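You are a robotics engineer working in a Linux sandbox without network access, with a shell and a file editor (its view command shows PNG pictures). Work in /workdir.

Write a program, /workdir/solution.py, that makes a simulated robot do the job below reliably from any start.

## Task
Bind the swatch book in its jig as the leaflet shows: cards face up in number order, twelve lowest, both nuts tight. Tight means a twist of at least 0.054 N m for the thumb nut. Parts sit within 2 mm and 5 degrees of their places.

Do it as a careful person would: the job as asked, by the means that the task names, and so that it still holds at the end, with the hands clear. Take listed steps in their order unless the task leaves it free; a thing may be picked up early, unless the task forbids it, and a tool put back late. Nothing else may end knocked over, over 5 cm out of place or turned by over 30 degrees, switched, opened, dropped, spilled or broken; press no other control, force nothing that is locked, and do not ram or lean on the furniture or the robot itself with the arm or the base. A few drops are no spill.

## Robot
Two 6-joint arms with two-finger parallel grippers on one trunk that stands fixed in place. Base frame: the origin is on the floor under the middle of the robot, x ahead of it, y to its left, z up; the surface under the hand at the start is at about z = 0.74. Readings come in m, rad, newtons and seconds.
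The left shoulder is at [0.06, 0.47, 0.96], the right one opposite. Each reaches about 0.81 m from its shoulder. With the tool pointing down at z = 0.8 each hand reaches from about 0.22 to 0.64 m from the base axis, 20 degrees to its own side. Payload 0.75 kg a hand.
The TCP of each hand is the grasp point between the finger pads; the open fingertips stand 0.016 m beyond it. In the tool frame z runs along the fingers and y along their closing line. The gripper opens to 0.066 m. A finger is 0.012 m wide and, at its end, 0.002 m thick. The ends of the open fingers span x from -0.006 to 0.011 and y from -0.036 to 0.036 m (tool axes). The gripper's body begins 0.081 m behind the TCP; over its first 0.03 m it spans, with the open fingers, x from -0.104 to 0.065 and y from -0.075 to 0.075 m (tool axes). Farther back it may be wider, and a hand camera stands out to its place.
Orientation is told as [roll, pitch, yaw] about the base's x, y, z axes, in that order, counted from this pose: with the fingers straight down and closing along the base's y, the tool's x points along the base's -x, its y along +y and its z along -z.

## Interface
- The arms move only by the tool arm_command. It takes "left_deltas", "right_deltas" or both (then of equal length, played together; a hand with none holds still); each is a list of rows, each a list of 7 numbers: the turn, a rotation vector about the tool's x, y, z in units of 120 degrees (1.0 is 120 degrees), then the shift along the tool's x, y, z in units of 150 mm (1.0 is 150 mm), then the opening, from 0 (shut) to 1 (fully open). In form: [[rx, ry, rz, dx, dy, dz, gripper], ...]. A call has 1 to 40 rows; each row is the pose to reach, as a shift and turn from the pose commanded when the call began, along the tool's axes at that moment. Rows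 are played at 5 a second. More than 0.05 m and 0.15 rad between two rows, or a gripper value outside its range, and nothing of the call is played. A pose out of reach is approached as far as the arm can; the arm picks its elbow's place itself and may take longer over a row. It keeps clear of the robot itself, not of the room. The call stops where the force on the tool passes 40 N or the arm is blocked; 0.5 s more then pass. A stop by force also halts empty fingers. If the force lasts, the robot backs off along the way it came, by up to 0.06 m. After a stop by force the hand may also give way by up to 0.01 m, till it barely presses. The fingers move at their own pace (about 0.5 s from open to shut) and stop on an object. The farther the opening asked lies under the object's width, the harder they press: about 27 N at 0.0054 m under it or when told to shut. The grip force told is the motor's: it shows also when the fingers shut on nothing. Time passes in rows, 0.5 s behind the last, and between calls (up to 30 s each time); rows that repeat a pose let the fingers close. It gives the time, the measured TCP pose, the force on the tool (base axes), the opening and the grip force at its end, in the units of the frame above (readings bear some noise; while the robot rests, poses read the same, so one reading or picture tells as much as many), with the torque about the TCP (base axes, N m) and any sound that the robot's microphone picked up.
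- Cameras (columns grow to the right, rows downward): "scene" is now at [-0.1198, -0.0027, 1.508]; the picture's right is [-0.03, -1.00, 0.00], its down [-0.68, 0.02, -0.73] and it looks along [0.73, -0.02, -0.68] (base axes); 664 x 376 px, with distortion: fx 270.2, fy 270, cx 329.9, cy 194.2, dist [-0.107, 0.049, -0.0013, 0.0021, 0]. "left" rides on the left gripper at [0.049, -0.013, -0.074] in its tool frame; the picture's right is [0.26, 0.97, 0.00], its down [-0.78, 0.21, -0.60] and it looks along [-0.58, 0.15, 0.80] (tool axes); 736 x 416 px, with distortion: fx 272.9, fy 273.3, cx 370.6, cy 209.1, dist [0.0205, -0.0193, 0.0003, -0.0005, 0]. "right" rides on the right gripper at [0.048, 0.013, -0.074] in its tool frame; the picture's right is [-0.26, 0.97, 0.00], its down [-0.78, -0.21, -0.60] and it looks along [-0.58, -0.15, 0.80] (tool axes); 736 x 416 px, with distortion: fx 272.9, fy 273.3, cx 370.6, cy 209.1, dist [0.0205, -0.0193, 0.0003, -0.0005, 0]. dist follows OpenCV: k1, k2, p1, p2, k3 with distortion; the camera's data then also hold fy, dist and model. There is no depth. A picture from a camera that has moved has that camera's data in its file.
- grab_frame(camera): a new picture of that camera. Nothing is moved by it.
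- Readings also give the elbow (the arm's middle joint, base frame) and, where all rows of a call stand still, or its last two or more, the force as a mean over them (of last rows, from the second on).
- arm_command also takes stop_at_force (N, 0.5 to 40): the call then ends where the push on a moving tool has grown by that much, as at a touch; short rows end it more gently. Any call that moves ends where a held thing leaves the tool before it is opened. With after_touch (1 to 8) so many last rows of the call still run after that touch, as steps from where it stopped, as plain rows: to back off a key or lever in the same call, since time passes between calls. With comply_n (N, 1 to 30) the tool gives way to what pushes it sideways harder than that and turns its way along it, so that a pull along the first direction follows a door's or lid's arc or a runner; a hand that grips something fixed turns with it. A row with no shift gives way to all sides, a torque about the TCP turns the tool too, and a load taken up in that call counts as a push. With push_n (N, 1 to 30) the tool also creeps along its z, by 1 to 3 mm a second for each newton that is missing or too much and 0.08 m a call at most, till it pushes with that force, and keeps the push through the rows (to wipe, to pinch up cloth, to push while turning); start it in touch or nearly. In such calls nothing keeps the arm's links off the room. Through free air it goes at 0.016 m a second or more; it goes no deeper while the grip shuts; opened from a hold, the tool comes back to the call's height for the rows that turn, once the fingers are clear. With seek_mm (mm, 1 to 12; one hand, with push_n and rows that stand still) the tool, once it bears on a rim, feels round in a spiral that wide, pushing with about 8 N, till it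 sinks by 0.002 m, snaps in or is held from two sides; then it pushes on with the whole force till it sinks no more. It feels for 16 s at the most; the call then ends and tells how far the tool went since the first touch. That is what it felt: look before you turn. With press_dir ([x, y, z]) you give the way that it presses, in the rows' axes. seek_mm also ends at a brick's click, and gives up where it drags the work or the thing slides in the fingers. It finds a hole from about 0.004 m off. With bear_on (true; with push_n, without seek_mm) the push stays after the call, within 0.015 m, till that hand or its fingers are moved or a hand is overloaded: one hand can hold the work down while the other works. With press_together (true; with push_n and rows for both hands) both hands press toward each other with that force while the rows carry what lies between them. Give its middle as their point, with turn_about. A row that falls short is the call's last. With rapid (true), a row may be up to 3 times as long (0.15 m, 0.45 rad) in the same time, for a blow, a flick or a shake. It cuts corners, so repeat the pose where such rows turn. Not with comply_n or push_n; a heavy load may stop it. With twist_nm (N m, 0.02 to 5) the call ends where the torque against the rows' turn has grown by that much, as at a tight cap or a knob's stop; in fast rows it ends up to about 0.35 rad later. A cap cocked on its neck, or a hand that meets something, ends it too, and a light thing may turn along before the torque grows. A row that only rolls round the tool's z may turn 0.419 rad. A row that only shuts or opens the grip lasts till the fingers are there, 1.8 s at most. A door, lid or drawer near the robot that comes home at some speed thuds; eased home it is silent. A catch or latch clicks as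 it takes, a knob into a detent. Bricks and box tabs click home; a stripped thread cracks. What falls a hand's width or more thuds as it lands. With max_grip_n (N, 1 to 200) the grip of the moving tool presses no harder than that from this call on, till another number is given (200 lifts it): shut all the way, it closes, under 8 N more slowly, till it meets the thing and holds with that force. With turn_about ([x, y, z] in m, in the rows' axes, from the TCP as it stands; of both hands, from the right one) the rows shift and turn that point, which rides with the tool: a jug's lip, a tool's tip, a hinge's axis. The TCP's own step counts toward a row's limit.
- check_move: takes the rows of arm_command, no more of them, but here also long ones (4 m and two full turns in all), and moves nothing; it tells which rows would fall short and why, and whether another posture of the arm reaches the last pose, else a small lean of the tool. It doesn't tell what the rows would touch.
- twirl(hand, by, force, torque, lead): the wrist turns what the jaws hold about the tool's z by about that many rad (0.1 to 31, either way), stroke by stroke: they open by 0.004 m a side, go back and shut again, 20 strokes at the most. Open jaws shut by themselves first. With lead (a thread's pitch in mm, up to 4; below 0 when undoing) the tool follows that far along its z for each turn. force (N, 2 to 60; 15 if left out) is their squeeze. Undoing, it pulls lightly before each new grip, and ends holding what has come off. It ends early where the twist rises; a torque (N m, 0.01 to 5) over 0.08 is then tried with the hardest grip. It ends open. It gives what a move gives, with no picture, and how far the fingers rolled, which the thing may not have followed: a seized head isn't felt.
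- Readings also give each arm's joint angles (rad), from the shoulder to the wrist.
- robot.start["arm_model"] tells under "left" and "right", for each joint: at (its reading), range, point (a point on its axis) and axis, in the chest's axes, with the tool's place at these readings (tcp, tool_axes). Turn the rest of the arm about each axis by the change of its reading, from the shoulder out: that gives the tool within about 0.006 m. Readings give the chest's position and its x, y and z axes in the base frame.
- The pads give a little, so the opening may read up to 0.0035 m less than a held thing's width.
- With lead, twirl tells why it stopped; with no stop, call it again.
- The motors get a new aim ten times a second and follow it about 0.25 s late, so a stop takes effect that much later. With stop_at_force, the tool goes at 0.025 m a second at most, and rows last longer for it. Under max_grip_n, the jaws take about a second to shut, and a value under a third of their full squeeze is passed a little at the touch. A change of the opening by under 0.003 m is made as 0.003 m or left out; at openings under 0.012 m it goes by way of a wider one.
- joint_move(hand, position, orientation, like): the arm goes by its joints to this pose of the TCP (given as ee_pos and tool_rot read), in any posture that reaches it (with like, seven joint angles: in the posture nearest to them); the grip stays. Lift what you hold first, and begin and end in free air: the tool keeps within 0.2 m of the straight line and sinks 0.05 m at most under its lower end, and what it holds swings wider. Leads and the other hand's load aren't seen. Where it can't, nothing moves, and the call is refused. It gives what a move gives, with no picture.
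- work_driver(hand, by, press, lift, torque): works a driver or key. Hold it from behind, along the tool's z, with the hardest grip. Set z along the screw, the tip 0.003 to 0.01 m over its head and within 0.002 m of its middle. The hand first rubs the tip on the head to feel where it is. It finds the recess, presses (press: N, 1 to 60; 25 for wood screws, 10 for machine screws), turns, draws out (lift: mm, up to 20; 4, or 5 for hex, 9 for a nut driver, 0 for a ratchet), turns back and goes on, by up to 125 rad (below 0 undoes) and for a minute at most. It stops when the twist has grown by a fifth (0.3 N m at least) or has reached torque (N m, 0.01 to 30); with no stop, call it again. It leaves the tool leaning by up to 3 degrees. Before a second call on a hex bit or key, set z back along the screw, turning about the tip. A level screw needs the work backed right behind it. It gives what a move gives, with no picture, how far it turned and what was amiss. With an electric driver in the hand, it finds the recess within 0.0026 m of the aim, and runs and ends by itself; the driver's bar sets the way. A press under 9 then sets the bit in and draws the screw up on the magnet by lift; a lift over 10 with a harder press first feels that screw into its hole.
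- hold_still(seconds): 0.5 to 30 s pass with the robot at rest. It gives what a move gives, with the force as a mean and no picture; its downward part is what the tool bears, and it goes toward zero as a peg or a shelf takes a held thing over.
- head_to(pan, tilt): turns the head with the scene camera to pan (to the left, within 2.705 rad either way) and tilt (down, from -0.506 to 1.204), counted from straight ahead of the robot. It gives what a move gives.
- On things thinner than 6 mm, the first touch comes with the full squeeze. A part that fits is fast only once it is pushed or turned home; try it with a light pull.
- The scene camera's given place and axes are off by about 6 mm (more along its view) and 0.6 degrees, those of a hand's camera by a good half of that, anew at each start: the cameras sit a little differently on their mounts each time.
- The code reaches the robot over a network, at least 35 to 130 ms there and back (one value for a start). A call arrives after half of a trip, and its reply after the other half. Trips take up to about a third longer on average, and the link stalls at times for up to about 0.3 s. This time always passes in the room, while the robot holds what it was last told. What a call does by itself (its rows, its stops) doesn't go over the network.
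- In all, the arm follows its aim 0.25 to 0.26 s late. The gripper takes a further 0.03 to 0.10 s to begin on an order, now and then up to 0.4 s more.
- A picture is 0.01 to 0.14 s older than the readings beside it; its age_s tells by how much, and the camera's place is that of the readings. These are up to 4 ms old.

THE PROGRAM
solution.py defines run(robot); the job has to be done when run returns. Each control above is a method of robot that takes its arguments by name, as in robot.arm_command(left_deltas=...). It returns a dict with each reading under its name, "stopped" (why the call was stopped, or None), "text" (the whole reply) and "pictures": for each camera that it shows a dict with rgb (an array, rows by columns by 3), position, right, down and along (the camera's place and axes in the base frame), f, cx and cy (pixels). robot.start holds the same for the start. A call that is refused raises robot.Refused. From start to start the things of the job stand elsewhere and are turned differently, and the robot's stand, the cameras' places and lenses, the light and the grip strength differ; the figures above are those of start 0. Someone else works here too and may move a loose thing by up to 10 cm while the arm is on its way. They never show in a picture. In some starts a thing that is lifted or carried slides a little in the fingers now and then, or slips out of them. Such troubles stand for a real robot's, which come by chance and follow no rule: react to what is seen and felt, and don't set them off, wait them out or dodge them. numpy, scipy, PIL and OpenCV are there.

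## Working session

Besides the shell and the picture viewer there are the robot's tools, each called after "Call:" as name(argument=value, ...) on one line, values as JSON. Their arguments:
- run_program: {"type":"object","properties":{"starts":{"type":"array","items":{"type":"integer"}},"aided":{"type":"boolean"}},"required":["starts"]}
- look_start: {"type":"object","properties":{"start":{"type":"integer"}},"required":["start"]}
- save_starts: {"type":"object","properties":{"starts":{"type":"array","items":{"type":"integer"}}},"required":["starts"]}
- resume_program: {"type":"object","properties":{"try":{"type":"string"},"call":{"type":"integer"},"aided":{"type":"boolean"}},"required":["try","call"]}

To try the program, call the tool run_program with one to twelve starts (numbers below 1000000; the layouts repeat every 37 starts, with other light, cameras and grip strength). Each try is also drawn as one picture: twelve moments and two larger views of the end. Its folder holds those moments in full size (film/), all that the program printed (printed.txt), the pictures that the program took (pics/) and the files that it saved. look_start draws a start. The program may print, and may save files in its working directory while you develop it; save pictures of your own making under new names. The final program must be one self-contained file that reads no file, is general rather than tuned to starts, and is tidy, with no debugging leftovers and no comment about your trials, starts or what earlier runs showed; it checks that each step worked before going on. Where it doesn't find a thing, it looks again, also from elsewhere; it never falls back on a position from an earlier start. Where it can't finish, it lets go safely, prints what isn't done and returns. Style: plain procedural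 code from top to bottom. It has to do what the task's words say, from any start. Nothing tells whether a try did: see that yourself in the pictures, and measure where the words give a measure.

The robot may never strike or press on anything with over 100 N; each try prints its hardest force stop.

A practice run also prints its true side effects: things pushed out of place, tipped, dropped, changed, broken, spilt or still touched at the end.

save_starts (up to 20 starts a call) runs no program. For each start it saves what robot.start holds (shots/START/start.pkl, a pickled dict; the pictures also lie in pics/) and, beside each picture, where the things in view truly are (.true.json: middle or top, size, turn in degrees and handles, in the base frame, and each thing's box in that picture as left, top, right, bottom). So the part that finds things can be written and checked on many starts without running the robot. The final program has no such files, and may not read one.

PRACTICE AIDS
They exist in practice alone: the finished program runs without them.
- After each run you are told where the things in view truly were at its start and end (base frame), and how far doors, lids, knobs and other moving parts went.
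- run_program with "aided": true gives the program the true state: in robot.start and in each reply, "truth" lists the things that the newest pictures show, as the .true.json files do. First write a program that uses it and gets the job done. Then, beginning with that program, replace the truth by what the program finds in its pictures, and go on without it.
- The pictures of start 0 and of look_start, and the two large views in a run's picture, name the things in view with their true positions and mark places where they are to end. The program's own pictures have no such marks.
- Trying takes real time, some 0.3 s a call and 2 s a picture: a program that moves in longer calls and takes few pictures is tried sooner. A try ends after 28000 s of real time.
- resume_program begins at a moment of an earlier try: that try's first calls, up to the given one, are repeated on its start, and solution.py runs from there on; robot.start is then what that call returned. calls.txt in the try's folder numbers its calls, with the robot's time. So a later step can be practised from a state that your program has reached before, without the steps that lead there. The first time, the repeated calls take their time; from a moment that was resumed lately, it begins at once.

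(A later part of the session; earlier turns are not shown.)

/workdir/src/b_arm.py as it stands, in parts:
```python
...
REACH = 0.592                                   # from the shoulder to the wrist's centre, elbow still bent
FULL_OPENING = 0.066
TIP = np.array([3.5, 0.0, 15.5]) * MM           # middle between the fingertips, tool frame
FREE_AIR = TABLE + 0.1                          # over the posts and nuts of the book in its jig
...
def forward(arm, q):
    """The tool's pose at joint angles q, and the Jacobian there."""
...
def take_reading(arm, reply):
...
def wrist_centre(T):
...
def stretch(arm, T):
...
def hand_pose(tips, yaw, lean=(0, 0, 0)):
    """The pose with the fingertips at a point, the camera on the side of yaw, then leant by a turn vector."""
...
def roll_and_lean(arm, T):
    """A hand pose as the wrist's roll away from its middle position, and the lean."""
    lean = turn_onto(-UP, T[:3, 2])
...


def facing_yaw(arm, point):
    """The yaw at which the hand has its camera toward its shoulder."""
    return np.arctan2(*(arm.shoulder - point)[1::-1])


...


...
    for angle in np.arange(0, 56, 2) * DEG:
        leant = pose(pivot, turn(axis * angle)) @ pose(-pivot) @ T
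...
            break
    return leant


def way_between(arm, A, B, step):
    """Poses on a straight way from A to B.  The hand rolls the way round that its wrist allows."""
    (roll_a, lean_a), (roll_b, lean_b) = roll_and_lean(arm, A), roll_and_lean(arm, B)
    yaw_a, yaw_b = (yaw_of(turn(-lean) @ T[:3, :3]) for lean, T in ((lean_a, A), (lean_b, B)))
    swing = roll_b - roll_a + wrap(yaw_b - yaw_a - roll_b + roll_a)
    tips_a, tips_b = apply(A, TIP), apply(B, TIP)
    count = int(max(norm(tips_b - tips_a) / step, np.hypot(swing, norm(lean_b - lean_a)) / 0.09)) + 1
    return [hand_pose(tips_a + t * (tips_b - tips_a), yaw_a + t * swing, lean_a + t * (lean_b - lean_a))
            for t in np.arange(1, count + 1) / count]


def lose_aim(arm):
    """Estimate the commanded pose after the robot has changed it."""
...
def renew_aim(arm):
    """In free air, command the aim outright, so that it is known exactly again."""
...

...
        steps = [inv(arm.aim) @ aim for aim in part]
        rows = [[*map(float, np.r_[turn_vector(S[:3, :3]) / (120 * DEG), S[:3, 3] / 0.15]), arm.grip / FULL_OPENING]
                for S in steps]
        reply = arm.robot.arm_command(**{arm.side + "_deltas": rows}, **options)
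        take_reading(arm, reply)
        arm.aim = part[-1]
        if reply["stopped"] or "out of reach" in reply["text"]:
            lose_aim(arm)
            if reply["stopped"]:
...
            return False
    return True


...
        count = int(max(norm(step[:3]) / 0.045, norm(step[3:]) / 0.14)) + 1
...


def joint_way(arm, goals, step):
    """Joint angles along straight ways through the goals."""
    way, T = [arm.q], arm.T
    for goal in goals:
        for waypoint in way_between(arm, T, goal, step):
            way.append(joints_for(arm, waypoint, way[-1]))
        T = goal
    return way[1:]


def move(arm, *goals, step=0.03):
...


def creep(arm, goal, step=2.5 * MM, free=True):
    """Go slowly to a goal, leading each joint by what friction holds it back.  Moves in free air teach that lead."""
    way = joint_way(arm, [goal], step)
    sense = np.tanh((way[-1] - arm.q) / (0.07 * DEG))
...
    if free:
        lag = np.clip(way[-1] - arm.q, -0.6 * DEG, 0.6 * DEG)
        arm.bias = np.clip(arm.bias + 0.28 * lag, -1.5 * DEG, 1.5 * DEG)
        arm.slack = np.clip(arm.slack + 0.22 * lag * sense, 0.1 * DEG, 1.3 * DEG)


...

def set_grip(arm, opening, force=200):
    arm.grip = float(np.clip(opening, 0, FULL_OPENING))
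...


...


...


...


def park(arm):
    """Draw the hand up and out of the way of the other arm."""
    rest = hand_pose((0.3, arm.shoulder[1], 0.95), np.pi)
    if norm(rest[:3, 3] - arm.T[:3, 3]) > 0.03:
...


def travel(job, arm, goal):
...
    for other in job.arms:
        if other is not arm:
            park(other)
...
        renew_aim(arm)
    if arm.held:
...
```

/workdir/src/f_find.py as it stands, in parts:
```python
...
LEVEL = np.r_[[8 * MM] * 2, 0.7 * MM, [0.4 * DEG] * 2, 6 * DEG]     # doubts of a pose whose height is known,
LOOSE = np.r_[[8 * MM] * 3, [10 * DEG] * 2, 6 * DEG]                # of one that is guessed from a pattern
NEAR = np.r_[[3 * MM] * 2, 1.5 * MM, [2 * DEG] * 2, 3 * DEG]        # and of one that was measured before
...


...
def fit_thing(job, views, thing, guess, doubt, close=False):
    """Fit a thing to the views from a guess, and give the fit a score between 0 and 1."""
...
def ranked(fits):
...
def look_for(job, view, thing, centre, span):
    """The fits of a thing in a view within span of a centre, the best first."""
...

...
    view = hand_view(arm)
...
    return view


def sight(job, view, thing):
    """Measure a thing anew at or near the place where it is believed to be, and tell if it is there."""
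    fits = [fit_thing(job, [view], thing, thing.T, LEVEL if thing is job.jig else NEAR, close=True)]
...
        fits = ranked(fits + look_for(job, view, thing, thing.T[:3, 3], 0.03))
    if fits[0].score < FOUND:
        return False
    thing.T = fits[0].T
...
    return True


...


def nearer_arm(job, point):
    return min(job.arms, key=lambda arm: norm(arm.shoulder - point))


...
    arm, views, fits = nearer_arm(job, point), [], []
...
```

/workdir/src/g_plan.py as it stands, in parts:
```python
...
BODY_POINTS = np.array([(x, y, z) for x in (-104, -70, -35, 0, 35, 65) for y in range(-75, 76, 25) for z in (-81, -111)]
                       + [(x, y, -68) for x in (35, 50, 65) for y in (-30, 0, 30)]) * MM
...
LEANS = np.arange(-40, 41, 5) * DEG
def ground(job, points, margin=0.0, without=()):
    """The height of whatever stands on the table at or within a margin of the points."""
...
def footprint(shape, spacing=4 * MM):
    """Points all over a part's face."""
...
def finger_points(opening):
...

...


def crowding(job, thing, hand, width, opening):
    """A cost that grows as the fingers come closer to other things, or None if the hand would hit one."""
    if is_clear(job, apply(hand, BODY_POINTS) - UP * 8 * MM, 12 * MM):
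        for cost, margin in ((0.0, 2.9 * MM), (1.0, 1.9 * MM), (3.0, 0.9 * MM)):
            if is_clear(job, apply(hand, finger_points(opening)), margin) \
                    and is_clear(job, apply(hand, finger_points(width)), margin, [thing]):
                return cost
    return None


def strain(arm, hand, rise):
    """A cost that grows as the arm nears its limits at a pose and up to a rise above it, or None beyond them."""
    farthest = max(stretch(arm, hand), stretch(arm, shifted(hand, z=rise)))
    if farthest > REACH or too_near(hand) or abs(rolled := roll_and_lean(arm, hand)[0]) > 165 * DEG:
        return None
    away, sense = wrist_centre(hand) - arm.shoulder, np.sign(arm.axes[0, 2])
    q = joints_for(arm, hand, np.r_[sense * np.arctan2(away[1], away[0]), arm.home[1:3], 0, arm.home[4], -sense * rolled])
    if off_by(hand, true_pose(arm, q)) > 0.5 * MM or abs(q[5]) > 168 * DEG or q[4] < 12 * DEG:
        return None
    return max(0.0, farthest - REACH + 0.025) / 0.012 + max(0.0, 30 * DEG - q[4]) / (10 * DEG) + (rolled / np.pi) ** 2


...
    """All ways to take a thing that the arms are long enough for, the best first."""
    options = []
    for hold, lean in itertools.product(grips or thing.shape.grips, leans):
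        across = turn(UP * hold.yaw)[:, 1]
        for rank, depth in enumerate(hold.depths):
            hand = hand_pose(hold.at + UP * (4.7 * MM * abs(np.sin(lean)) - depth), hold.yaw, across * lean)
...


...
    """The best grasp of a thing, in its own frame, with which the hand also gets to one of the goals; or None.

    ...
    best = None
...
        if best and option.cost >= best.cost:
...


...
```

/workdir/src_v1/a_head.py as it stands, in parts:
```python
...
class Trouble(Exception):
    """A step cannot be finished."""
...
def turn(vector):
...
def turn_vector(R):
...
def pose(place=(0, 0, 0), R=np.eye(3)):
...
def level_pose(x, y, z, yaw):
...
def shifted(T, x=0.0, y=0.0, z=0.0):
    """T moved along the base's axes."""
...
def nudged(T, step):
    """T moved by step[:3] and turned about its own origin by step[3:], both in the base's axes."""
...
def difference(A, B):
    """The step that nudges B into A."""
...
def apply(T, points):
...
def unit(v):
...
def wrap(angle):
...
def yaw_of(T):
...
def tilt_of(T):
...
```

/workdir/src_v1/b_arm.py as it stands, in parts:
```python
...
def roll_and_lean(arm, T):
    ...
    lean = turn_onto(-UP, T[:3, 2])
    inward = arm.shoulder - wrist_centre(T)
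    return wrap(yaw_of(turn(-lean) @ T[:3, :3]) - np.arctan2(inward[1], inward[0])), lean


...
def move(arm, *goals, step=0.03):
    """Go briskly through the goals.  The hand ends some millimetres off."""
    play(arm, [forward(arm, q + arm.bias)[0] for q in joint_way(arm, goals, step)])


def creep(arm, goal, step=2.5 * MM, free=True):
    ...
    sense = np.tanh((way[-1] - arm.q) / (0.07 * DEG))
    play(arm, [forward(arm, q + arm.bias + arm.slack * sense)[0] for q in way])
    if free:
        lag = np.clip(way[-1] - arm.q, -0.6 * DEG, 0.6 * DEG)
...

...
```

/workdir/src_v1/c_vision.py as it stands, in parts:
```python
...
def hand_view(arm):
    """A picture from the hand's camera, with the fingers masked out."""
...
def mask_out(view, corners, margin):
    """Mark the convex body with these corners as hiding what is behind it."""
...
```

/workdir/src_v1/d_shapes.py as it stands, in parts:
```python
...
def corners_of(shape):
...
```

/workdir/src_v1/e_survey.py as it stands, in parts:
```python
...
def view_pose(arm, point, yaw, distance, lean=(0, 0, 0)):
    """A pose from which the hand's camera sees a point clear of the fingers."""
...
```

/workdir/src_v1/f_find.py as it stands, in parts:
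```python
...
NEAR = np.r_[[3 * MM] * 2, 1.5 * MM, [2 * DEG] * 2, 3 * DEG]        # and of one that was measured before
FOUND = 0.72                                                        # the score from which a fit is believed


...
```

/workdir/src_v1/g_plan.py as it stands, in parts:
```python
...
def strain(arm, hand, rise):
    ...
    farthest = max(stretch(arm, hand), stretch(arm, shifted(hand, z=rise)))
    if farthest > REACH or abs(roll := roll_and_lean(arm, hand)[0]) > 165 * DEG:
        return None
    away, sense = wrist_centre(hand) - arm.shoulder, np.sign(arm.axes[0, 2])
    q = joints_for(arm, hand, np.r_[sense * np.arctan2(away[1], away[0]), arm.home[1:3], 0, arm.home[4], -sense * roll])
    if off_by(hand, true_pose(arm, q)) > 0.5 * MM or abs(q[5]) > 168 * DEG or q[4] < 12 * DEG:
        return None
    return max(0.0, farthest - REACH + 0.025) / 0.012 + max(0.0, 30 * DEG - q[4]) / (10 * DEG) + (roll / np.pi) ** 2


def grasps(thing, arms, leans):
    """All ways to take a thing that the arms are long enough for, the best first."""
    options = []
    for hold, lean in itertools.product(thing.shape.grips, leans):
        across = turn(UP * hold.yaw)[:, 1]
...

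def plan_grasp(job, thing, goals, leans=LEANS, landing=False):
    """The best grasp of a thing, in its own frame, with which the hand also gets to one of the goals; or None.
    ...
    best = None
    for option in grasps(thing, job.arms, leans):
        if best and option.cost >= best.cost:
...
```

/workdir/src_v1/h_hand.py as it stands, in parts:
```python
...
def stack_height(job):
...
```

View /workdir/pics/m.png

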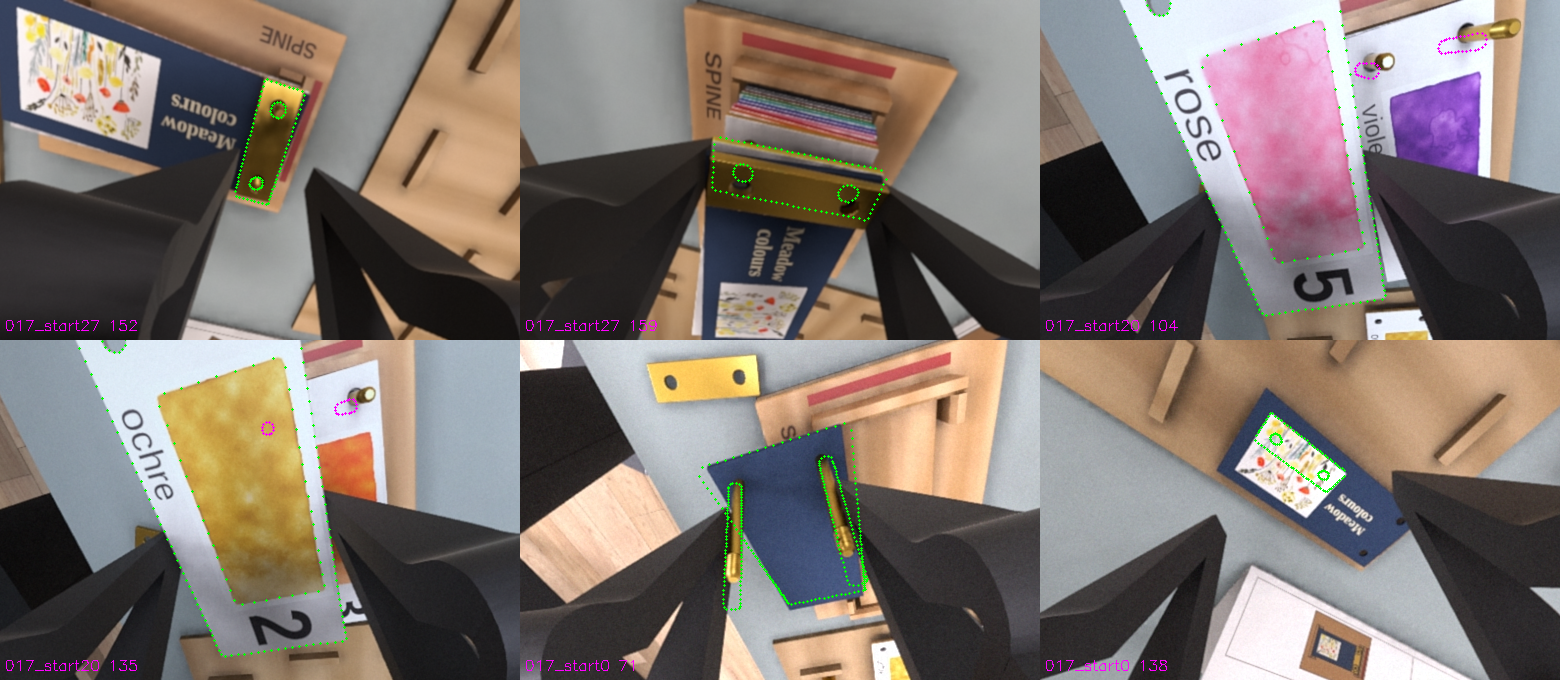

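```bash
cd /workdir && cp -r src src_v1 && python - <<'EOF'
def sub(p,*pairs):
    s=open(p).read()
    for a,b in pairs:
        assert s.count(a)==1,(p,a,s.count(a))
        s=s.replace(a,b)
    open(p,'w').write(s)
def between(p,a,b):
    s=open(p).read();i=s.index(a);return s[i:s.index(b,i)] if b else s[i:]
p='src/b_arm.py'
sub(p,(between(p,'def leant_into_reach','def way_between'),'''def facing_yaw(arm, point):
    """The yaw at which the hand has its camera toward its shoulder."""
    return np.arctan2(*(arm.shoulder - point)[1::-1])


def too_near(T):
    """Would the gripper meet the robot's body?"""
    x, _, z = apply(T, (0, 0, -0.09))
    return x < 0.25 and z < TABLE + 0.23


def leant_into_reach(arm, T, pivot):
    """T leant about a point as far as it takes to reach it."""
    axis = np.array([0, 1.0, 0]) if too_near(T) else unit(np.cross(pivot - arm.shoulder, UP))
    for angle in np.arange(0, 56, 2) * DEG:
        leant = pose(pivot, turn(axis * angle)) @ pose(-pivot) @ T
        if stretch(arm, leant) <= REACH - 0.02 and not too_near(leant):
            break
    return leant


'''),
('''    inward = arm.shoulder - wrist_centre(T)
    return wrap(yaw_of(turn(-lean) @ T[:3, :3]) - np.arctan2(inward[1], inward[0])), lean
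''','''    return wrap(yaw_of(turn(-lean) @ T[:3, :3]) - facing_yaw(arm, wrist_centre(T))), lean
'''),
(between(p,'def play(','def joint_way'),'''def command(arm, aims, **options):
    """Command the aims, one to a row, and tell if all of them were in reach."""
    for first in range(0, len(aims), 40):
        part = aims[first:first + 40]
        steps = [inv(arm.aim) @ aim for aim in part]
        rows = [[*map(float, np.r_[turn_vector(S[:3, :3]) / (120 * DEG), S[:3, 3] / 0.15]), arm.grip / FULL_OPENING]
                for S in steps]
        reply = arm.robot.arm_command(**{arm.side + "_deltas": rows}, **options)
        take_reading(arm, reply)
        arm.aim = part[-1]
        if reply["stopped"] or "out of reach" in reply["text"]:
            lose_aim(arm)
            if reply["stopped"]:
                raise Trouble(reply["stopped"].split(";")[0])
            return False
    return True


def play(arm, way):
    """Command a way of joint angles, with rows put between those that are too far apart."""
    aims = [arm.aim]
    for q in way:
        last, step = aims[-1], difference(forward(arm, q)[0], aims[-1])
        count = int(max(norm(step[:3]) / 0.045, norm(step[3:]) / 0.14)) + 1
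        aims += [nudged(last, step * k / count) for k in range(1, count + 1)]
    return command(arm, aims[1:])


'''),
('''    """Go briskly through the goals.  The hand ends some millimetres off."""
    play(arm, [forward(arm, q + arm.bias)[0] for q in joint_way(arm, goals, step)])
''','''    """Go briskly through the goals, as far as they are in reach.  The hand ends some millimetres off."""
    play(arm, [q + arm.bias for q in joint_way(arm, goals, step)])
'''),
('''    play(arm, [forward(arm, q + arm.bias + arm.slack * sense)[0] for q in way])
''','''    if not play(arm, [q + arm.bias + arm.slack * sense for q in way]):
        raise Trouble(f"the {arm.side} arm falls short")
'''),
(between(p,'def set_grip',None),'''def set_grip(arm, opening, force=200):
    arm.grip = float(np.clip(opening, 0, FULL_OPENING))
    command(arm, [arm.aim], max_grip_n=force)


def wrist_roll(arm):
    """How far the last joint has rolled the hand about its own z."""
    return arm.q[5] * np.sign(arm.axes[5] @ arm.tool[:3, 2])


def roll(arm, angle):
    """Roll the hand about its own z, and give the twist that the wrist then holds."""
    count = int(abs(angle) / 0.41) + 1
    command(arm, [arm.aim @ pose(R=turn(UP * angle * k / count)) for k in range(1, count + 1)])
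    return -np.dot(arm.reply[arm.side + "_ft_torque"], arm.T[:3, 2])


def aloft(T):
    """T raised until the fingertips pass over everything."""
    return shifted(T, z=max(0.0, FREE_AIR - apply(T, TIP)[2]))


def park(arm):
    """Draw the hand up and out of the way of the other arm."""
    rest = hand_pose((0.3, arm.shoulder[1], 0.95), np.pi)
    if norm(rest[:3, 3] - arm.T[:3, 3]) > 0.03:
        move(arm, aloft(arm.T), rest, step=0.04)


def travel(job, arm, goal):
    """Bring a hand to a pose, with the other arm parked.  An empty hand goes high; a load goes no higher than it must."""
    for other in job.arms:
        if other is not arm:
            park(other)
    if arm.adrift and not arm.held:
        move(arm, aloft(arm.T))
        renew_aim(arm)
    if arm.held:
        way = [arm.T] + way_between(arm, arm.T, goal, 0.03)
        levels = np.array([T[2, 3] + headroom(job, arm, T, 25 * MM) + 20 * MM for T in way])
        move(arm, *[shifted(T, z=max(0.0, levels[max(k - 1, 0):k + 2].max() - T[2, 3])) for k, T in enumerate(way)], goal,
             step=0.04)
    else:
        move(arm, aloft(arm.T), aloft(goal), goal)


'''))
p='src/f_find.py'
sub(p,(between(p,'def facing_yaw','def nearer_arm'),''),
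('''FOUND = 0.72                                                        # the score from which a fit is believed
''','''FOUND, SURE = 0.72, 0.84                                            # scores from which a fit is believed
'''),
(between(p,'def sight(job',None).replace(between(p,'def facing_yaw','def nearer_arm'),''),'''def view_of(job, arm, thing):
    """A picture from a hand's camera, without the posts and the bar where they stand in front of a thing."""
    view = hand_view(arm)
    if job.back.placed and thing.shape in (CARD, FRONT, BAR):
        for hole in HOLES:
            mask_out(view, apply(job.back.T, [hole + (x * 4 * MM, y * 4 * MM, z) for x in (1, -1) for y in (1, -1)
                                              for z in (stack_height(job), POST_HEIGHT)]), 2)
    if job.bar.placed and thing is job.front:
        mask_out(view, apply(job.bar.T, corners_of(BAR)), 3)
    return view


def sight(job, view, thing):
    """Measure a thing anew at or near the place where it is believed to be, and tell if it is there."""
    fits = [fit_thing(job, [view], thing, thing.T, LEVEL if thing is job.jig else NEAR, close=True)]
    if fits[0].score < SURE:
        fits = ranked(fits + look_for(job, view, thing, thing.T[:3, 3], 0.03))
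    if fits[0].score < FOUND:
        return False
    thing.T = fits[0].T
    # One view tells the distance of a small thing badly, but what it lies on tells its height.
    gap = gap_under(job, thing, thing.T).min()
    if thing.shape in (NUT, BAR) and abs(gap) < 3.5 * MM and tilt_of(thing.T) < 6 * DEG:
        ray = thing.T[:3, 3] - view.T[:3, 3]
        thing.T = level_pose(*thing.T[:3, 3] - ray * gap / ray[2], yaw_of(thing.T))
    return True


def gap_under(job, thing, T):
    """How far points of a thing's underside would be above the ground at a pose."""
    underside = apply(T, 0.8 * footprint(thing.shape) - UP * thing.shape.thick)
    return underside[:, 2] - ground(job, underside, without=[thing, job.back])


def nearer_arm(job, point):
    return min(job.arms, key=lambda arm: norm(arm.shoulder - point))


def close_look(job, thing, point, span, least=FOUND):
    """Look for a thing near a point from two sides.  Gives the score if it was found with at least that, or else zero."""
    arm, views, fits = nearer_arm(job, point), [], []
    distance = 0.13 + 0.75 * min(thing.shape.radius, 0.1) + 0.8 * max(0.0, span - 0.04)
    for swing in (-30 * DEG, 35 * DEG):
        travel(job, arm, view_pose(arm, point, facing_yaw(arm, point) + swing, distance))
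        views.append(view_of(job, arm, thing))
        fits = ranked(fits + look_for(job, views[-1], thing, point, span)[:3])
        if fits and fits[0].score > 0.6:
            point = fits[0].T[:3, 3]
    joint = [fit_thing(job, views, thing, fit.T, LEVEL if thing.shape is JIG else LOOSE) for fit in fits]
    for fit in joint:
        fit.score *= 0.85 if np.median(gap_under(job, thing, fit.T)) < -2.5 * MM and not thing.placed else 1.0
    for fit in ranked(joint) + [fit for fit in fits if fit.score > 0.85]:
        if fit.score > least:
            thing.T = fit.T
            return fit.score
    return 0.0


def search(job, things, near):
    """Look over the table, beginning near a point, until all of the things are found."""
    scores = {thing: FOUND for thing in things}
    spots = [np.array([x, y, TABLE]) for x in (0.28, 0.42, 0.56, 0.68) for y in np.arange(-0.55, 0.56, 0.22)]
    spots = sorted((spot for spot in spots if ground(job, spot[None], 0.03) < FREE_AIR), key=lambda spot: norm(spot - near))
    for swing in (0, 60 * DEG):
        for spot in spots:
            arm = nearer_arm(job, spot)
            travel(job, arm, view_pose(arm, spot, facing_yaw(arm, spot) + swing, 0.25))
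            view = view_of(job, arm, things[0])
            for thing in [thing for thing in things if scores[thing] < SURE]:
                for fit in look_for(job, view, thing, spot, 0.2)[:1]:
                    if fit.score > 0.5:
                        scores[thing] = close_look(job, thing, fit.T[:3, 3], 0.03, scores[thing]) or scores[thing]
            if min(scores.values()) >= SURE:
                return
        if min(scores.values()) > FOUND:
            return
    raise Trouble("not found: " + ", ".join(thing.name for thing in things if scores[thing] == FOUND))


def locate(job, thing):
    """Find a thing again that is not where it was."""
    point = np.r_[thing.T[:2, 3], np.clip(thing.T[2, 3], TABLE, ground(job, thing.T[None, :3, 3], 0.02, [thing])[0] + 0.02)]
    if not (close_look(job, thing, point, 0.04) or close_look(job, thing, point, 0.15)):
        search(job, [thing], point)


def move_along(things, before, after):
    """Shift and turn things over the table as one of them has gone from one pose to another."""
    slide = level_pose(*after[:2, 3], 0, yaw_of(after)) @ inv(level_pose(*before[:2, 3], 0, yaw_of(before)))
    for thing in things:
        thing.T = slide @ thing.T


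def locate_book(job):
    """Find the jig again, by the uppermost sheet in it if there is one."""
    book = [job.jig] + [part for part in job.parts if part.placed]
    top = [thing for thing in book if thing.shape not in (BAR, NUT)][-1]
    before = top.T
    if close_look(job, top, before[:3, 3], 0.04) or close_look(job, top, before[:3, 3], 0.15):
        after, top.T = top.T, before
        move_along(book, before, after)


'''))
p='src/g_plan.py'
sub(p,('''def crowding(''','''def headroom(job, arm, T, margin):
    """How far a hand at T would have to rise for itself and its load to clear what stands within a margin."""
    load = apply(arm.in_hand, footprint(arm.held.shape, 10 * MM) - UP * arm.held.shape.thick)
    points = apply(T, np.vstack([load, finger_points(arm.opening), BODY_POINTS]))
    return (ground(job, points, margin, [job.leaflet]) - points[:, 2]).max()


def crowding('''),
("if farthest > REACH or abs(roll :=","if farthest > REACH or too_near(hand) or abs(rolled :="),
("arm.home[4], -sense * roll])","arm.home[4], -sense * rolled])"),("(roll / np.pi) ** 2","(rolled / np.pi) ** 2"),
("def grasps(thing, arms, leans):","def grasps(thing, arms, leans, grips=None):"),
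("itertools.product(thing.shape.grips, leans)","itertools.product(grips or thing.shape.grips, leans)"),
("def plan_grasp(job, thing, goals, leans=LEANS, landing=False):","def plan_grasp(job, thing, goals, leans=LEANS, landing=False, grips=None):"),
("for option in grasps(thing, job.arms, leans):","for option in grasps(thing, job.arms, leans, grips):"))
EOF
```

```text
(no output)
```

```bash
cd /workdir && ls && wc -l src/*.py && cat src/a_head.py src/b_arm.py
```

```text
__pycache__
an1.py
an2.py
an3.py
an4.py
an5.py
an6.py
an7.py
an8.py
book.py
boxfit.py
build.sh
col.pkl
dev.py
fing.pkl
fing.py
lay.py
lg.sh
main_dev.py
mont.py
pics
reach.py
rect.py
res.sh
runs
shots
show.py
solution.py
src
src_v1
start0
t1.py
t10.py
t11.py
t2.py
t3.py
t4.py
t5.py
t6.py
t7.py
t8.py
t9.py
tab.py
tr.sh
vis.py
   97 src/a_head.py
  270 src/b_arm.py
  212 src/c_vision.py
  150 src/d_shapes.py
  114 src/e_survey.py
  166 src/f_find.py
  134 src/g_plan.py
  170 src/h_hand.py
  182 src/i_job.py
 1495 total
"""Bind the swatch book in its jig: back cover, cards 12 to 1, front cover, spine bar, two thumb nuts.

Lengths are in metres and poses are 4 x 4 matrices in the base frame.  A flat part's frame lies in the
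middle of its upper face, with x toward the spine and z up.
"""
import itertools
from types import SimpleNamespace

import cv2
import numpy as np
from scipy.optimize import least_squares, linear_sum_assignment
from scipy.spatial.transform import Rotation

MM = 0.001
DEG = np.pi / 180
UP = np.array([0.0, 0.0, 1.0])
TABLE = 0.74


class Record(SimpleNamespace):
    """Named values; two records are equal only if they are the same."""
    __eq__, __ne__, __hash__ = object.__eq__, object.__ne__, object.__hash__


class Trouble(Exception):
    """A step cannot be finished."""


class Moved(Trouble):
    """A thing was found, but not quite where the plan has it."""


# ---------------------------------------------------------------- geometry

inv = np.linalg.inv
norm = np.linalg.norm


def turn(vector):
    return cv2.Rodrigues(np.asarray(vector, float))[0]


def turn_vector(R):
    return Rotation.from_matrix(R).as_rotvec()


def pose(place=(0, 0, 0), R=np.eye(3)):
    T = np.eye(4)
    T[:3, :3], T[:3, 3] = R, place
    return T


def level_pose(x, y, z, yaw):
    return pose((x, y, z), turn(UP * yaw))


def shifted(T, x=0.0, y=0.0, z=0.0):
    """T moved along the base's axes."""
    return pose(T[:3, 3] + (x, y, z), T[:3, :3])


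def nudged(T, step):
    """T moved by step[:3] and turned about its own origin by step[3:], both in the base's axes."""
    return pose(T[:3, 3] + step[:3], turn(step[3:6]) @ T[:3, :3])


def difference(A, B):
    """The step that nudges B into A."""
    return np.r_[A[:3, 3] - B[:3, 3], turn_vector(A[:3, :3] @ B[:3, :3].T)]


def apply(T, points):
    return np.asarray(points, float) @ T[:3, :3].T + T[:3, 3]


def unit(v):
    return v / np.maximum(norm(v, axis=-1, keepdims=True), 1e-12)


def wrap(angle):
    return (angle + np.pi) % (2 * np.pi) - np.pi


def yaw_of(T):
    return np.arctan2(T[1, 0], T[0, 0])


def tilt_of(T):
    return np.arccos(np.clip(abs(T[2, 2]), 0, 1))


def turn_onto(a, b):
    """The shortest turn that takes direction a to direction b, as a vector."""
    axis = np.cross(a, b)
    return unit(axis) * np.arctan2(norm(axis), a @ b)


# ---------------------------------------------------------------- the arms

JOINTS = [0, 1, 3, 4, 5, 6]                     # the third of the seven readings is no joint
FINGERS_DOWN = np.diag([1.0, -1.0, -1.0])       # tool axes at yaw 0
WRIST = 0.2                                     # from the wrist's centre to the TCP
REACH = 0.592                                   # from the shoulder to the wrist's centre, elbow still bent
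FULL_OPENING = 0.066
TIP = np.array([3.5, 0.0, 15.5]) * MM           # middle between the fingertips, tool frame
FREE_AIR = TABLE + 0.1                          # over the posts and nuts of the book in its jig


def read_pose(reply, side):
    R = Rotation.from_euler("xyz", reply[side + "_tool_rot"]).as_matrix() @ np.diag([-1.0, 1.0, -1.0])
    return pose(reply[side + "_ee_pos"], R)


def camera_pose(picture):
    axes = np.stack([picture["right"], picture["down"], picture["along"]], 1)
    return pose(picture["position"], Rotation.from_matrix(axes).as_matrix())


def make_arm(robot, side):
    start = robot.start
    model, chest = start["arm_model"][side], np.array(start["chest position"])
    arm = Record(robot=robot, side=side, home=np.array(model["at"])[JOINTS],
                 limits=np.array(model["range"])[JOINTS], points=np.array(model["point"])[JOINTS] + chest,
                 axes=unit(np.array(model["axis"])[JOINTS]),
                 tool=pose(model["tcp"] + chest, Rotation.from_matrix(np.array(model["tool_axes"]).T).as_matrix()),
                 aim=read_pose(start, side), grip=FULL_OPENING, held=None, in_hand=None, adrift=False)
    arm.shoulder = arm.points[1]
    arm.nominal_mount = inv(arm.aim) @ camera_pose(start["pictures"][side])
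    set_errors(arm, np.zeros(18))
    # A joint rests at its aim minus bias, and short of that by slack; both are learnt on the way.
    arm.bias, arm.slack = np.array([[0, -0.4, 0.3, 0, -0.2, 0], [0.3, 0.7, 0.55, 0.2, 0.25, 0.3]]) * DEG
    take_reading(arm, start)
    return arm


def set_errors(arm, errors):
    """Take on 18 corrections: of the arm's footing, of its joints' zeros and of its camera's mount."""
    arm.footing = nudged(pose(arm.shoulder), errors[:6]) @ pose(-arm.shoulder)
    arm.errors, arm.zeros = errors, errors[6:12]
    arm.mount = nudged(arm.nominal_mount, errors[12:])


def forward(arm, q):
    """The tool's pose at joint angles q, and the Jacobian there."""
    T, axes, points = np.eye(4), np.empty((6, 3)), np.empty((6, 3))
    for k in range(6):
        axes[k], points[k] = T[:3, :3] @ arm.axes[k], T[:3, :3] @ arm.points[k] + T[:3, 3]
        R = turn(arm.axes[k] * (q[k] - arm.home[k]))
        T = T @ pose(arm.points[k] - R @ arm.points[k], R)
    T = T @ arm.tool
    return T, np.vstack([np.cross(axes, T[:3, 3] - points).T, axes.T])


def inverse(arm, T, q):
    """The joint angles near q that give pose T, or come closest to it."""
    for _ in range(25):
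        now, J = forward(arm, q)
        miss = difference(T, now)
        if np.abs(miss).max() < 1e-5:
            break
        step = np.linalg.solve(J.T @ J + 1e-6 * np.eye(6), J.T @ miss)
        q = np.clip(q + step / max(1.0, np.abs(step).max() / 0.4), *arm.limits.T + [[0.05], [-0.05]])
    return q


def true_pose(arm, q):
    return arm.footing @ forward(arm, q + arm.zeros)[0]


def joints_for(arm, T, q):
    return inverse(arm, inv(arm.footing) @ T, q + arm.zeros) - arm.zeros


def take_reading(arm, reply):
    arm.q = inverse(arm, read_pose(reply, arm.side), np.array(reply[arm.side + "_joint angles"])[JOINTS])
    arm.T = true_pose(arm, arm.q)
    arm.opening = reply[arm.side + "_opening"]
    arm.reply = reply


def wrist_centre(T):
    return T[:3, 3] - WRIST * T[:3, 2]


def stretch(arm, T):
    return norm(wrist_centre(T) - arm.shoulder)


def hand_pose(tips, yaw, lean=(0, 0, 0)):
    """The pose with the fingertips at a point, the camera on the side of yaw, then leant by a turn vector."""
    R = turn(lean) @ turn(UP * yaw) @ FINGERS_DOWN
    return pose(np.asarray(tips) - R @ TIP, R)


def roll_and_lean(arm, T):
    """A hand pose as the wrist's roll away from its middle position, and the lean."""
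    lean = turn_onto(-UP, T[:3, 2])
    return wrap(yaw_of(turn(-lean) @ T[:3, :3]) - facing_yaw(arm, wrist_centre(T))), lean


def facing_yaw(arm, point):
    """The yaw at which the hand has its camera toward its shoulder."""
    return np.arctan2(*(arm.shoulder - point)[1::-1])


def too_near(T):
    """Would the gripper meet the robot's body?"""
    x, _, z = apply(T, (0, 0, -0.09))
    return x < 0.25 and z < TABLE + 0.23


def leant_into_reach(arm, T, pivot):
    """T leant about a point as far as it takes to reach it."""
    axis = np.array([0, 1.0, 0]) if too_near(T) else unit(np.cross(pivot - arm.shoulder, UP))
    for angle in np.arange(0, 56, 2) * DEG:
        leant = pose(pivot, turn(axis * angle)) @ pose(-pivot) @ T
        if stretch(arm, leant) <= REACH - 0.02 and not too_near(leant):
            break
    return leant


def way_between(arm, A, B, step):
    """Poses on a straight way from A to B.  The hand rolls the way round that its wrist allows."""
    (roll_a, lean_a), (roll_b, lean_b) = roll_and_lean(arm, A), roll_and_lean(arm, B)
    yaw_a, yaw_b = (yaw_of(turn(-lean) @ T[:3, :3]) for lean, T in ((lean_a, A), (lean_b, B)))
    swing = roll_b - roll_a + wrap(yaw_b - yaw_a - roll_b + roll_a)
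    tips_a, tips_b = apply(A, TIP), apply(B, TIP)
    count = int(max(norm(tips_b - tips_a) / step, np.hypot(swing, norm(lean_b - lean_a)) / 0.09)) + 1
    return [hand_pose(tips_a + t * (tips_b - tips_a), yaw_a + t * swing, lean_a + t * (lean_b - lean_a))
            for t in np.arange(1, count + 1) / count]


def lose_aim(arm):
    """Estimate the commanded pose after the robot has changed it."""
    arm.aim, arm.adrift = forward(arm, arm.q + arm.bias)[0], True


def renew_aim(arm):
    """In free air, command the aim outright, so that it is known exactly again."""
    angles = Rotation.from_matrix(arm.aim[:3, :3] @ np.diag([-1.0, 1.0, -1.0])).as_euler("xyz")
    take_reading(arm, arm.robot.joint_move(hand=arm.side, position=arm.aim[:3, 3].tolist(), orientation=angles.tolist(),
                                           like=np.insert(arm.q, 2, 0.0).tolist()))
    arm.adrift = False


def command(arm, aims, **options):
    """Command the aims, one to a row, and tell if all of them were in reach."""
    for first in range(0, len(aims), 40):
        part = aims[first:first + 40]
        steps = [inv(arm.aim) @ aim for aim in part]
        rows = [[*map(float, np.r_[turn_vector(S[:3, :3]) / (120 * DEG), S[:3, 3] / 0.15]), arm.grip / FULL_OPENING]
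                for S in steps]
        reply = arm.robot.arm_command(**{arm.side + "_deltas": rows}, **options)
        take_reading(arm, reply)
        arm.aim = part[-1]
        if reply["stopped"] or "out of reach" in reply["text"]:
            lose_aim(arm)
            if reply["stopped"]:
                raise Trouble(reply["stopped"].split(";")[0])
            return False
    return True


def play(arm, way):
    """Command a way of joint angles, with rows put between those that are too far apart."""
    aims = [arm.aim]
    for q in way:
        last, step = aims[-1], difference(forward(arm, q)[0], aims[-1])
        count = int(max(norm(step[:3]) / 0.045, norm(step[3:]) / 0.14)) + 1
        aims += [nudged(last, step * k / count) for k in range(1, count + 1)]
    return command(arm, aims[1:])


def joint_way(arm, goals, step):
    """Joint angles along straight ways through the goals."""
    way, T = [arm.q], arm.T
    for goal in goals:
        for waypoint in way_between(arm, T, goal, step):
            way.append(joints_for(arm, waypoint, way[-1]))
        T = goal
    return way[1:]


def move(arm, *goals, step=0.03):
    """Go briskly through the goals, as far as they are in reach.  The hand ends some millimetres off."""
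    play(arm, [q + arm.bias for q in joint_way(arm, goals, step)])


def creep(arm, goal, step=2.5 * MM, free=True):
    """Go slowly to a goal, leading each joint by what friction holds it back.  Moves in free air teach that lead."""
    way = joint_way(arm, [goal], step)
    sense = np.tanh((way[-1] - arm.q) / (0.07 * DEG))
    if not play(arm, [q + arm.bias + arm.slack * sense for q in way]):
        raise Trouble(f"the {arm.side} arm falls short")
    if free:
        lag = np.clip(way[-1] - arm.q, -0.6 * DEG, 0.6 * DEG)
        arm.bias = np.clip(arm.bias + 0.28 * lag, -1.5 * DEG, 1.5 * DEG)
        arm.slack = np.clip(arm.slack + 0.22 * lag * sense, 0.1 * DEG, 1.3 * DEG)


def off_by(goal, T, points=TIP, weights=1.0):
    """How far points of something at T are from where the goal has them."""
    return norm((apply(goal, points) - apply(T, points)) * weights, axis=-1).max()


def settle(arm, goal, tolerance=1.5 * MM, points=TIP, tries=6):
    """Creep until the readings have the hand at the goal; the height counts for less."""
    for _ in range(tries):
        creep(arm, goal)
        if off_by(goal, arm.T, points, (1, 1, 0.4)) < tolerance:
            return


def lower(arm, goal, step=2.5 * MM):
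    """Creep down to a goal at which the hand may touch something, and press a little if it falls short."""
    creep(arm, goal, step, free=False)
    short = arm.T[2, 3] - goal[2, 3]
    if short > 0.7 * MM:
        creep(arm, shifted(goal, z=-min(short, 2.5 * MM)), free=False)


def set_grip(arm, opening, force=200):
    arm.grip = float(np.clip(opening, 0, FULL_OPENING))
    command(arm, [arm.aim], max_grip_n=force)


def wrist_roll(arm):
    """How far the last joint has rolled the hand about its own z."""
    return arm.q[5] * np.sign(arm.axes[5] @ arm.tool[:3, 2])


def roll(arm, angle):
    """Roll the hand about its own z, and give the twist that the wrist then holds."""
    count = int(abs(angle) / 0.41) + 1
    command(arm, [arm.aim @ pose(R=turn(UP * angle * k / count)) for k in range(1, count + 1)])
    return -np.dot(arm.reply[arm.side + "_ft_torque"], arm.T[:3, 2])


def aloft(T):
    """T raised until the fingertips pass over everything."""
    return shifted(T, z=max(0.0, FREE_AIR - apply(T, TIP)[2]))


def park(arm):
    """Draw the hand up and out of the way of the other arm."""
    rest = hand_pose((0.3, arm.shoulder[1], 0.95), np.pi)
    if norm(rest[:3, 3] - arm.T[:3, 3]) > 0.03:
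        move(arm, aloft(arm.T), rest, step=0.04)


def travel(job, arm, goal):
    """Bring a hand to a pose, with the other arm parked.  An empty hand goes high; a load goes no higher than it must."""
    for other in job.arms:
        if other is not arm:
            park(other)
    if arm.adrift and not arm.held:
        move(arm, aloft(arm.T))
        renew_aim(arm)
    if arm.held:
        way = [arm.T] + way_between(arm, arm.T, goal, 0.03)
        levels = np.array([T[2, 3] + headroom(job, arm, T, 25 * MM) + 20 * MM for T in way])
        move(arm, *[shifted(T, z=max(0.0, levels[max(k - 1, 0):k + 2].max() - T[2, 3])) for k, T in enumerate(way)], goal,
             step=0.04)
    else:
        move(arm, aloft(arm.T), aloft(goal), goal)
```

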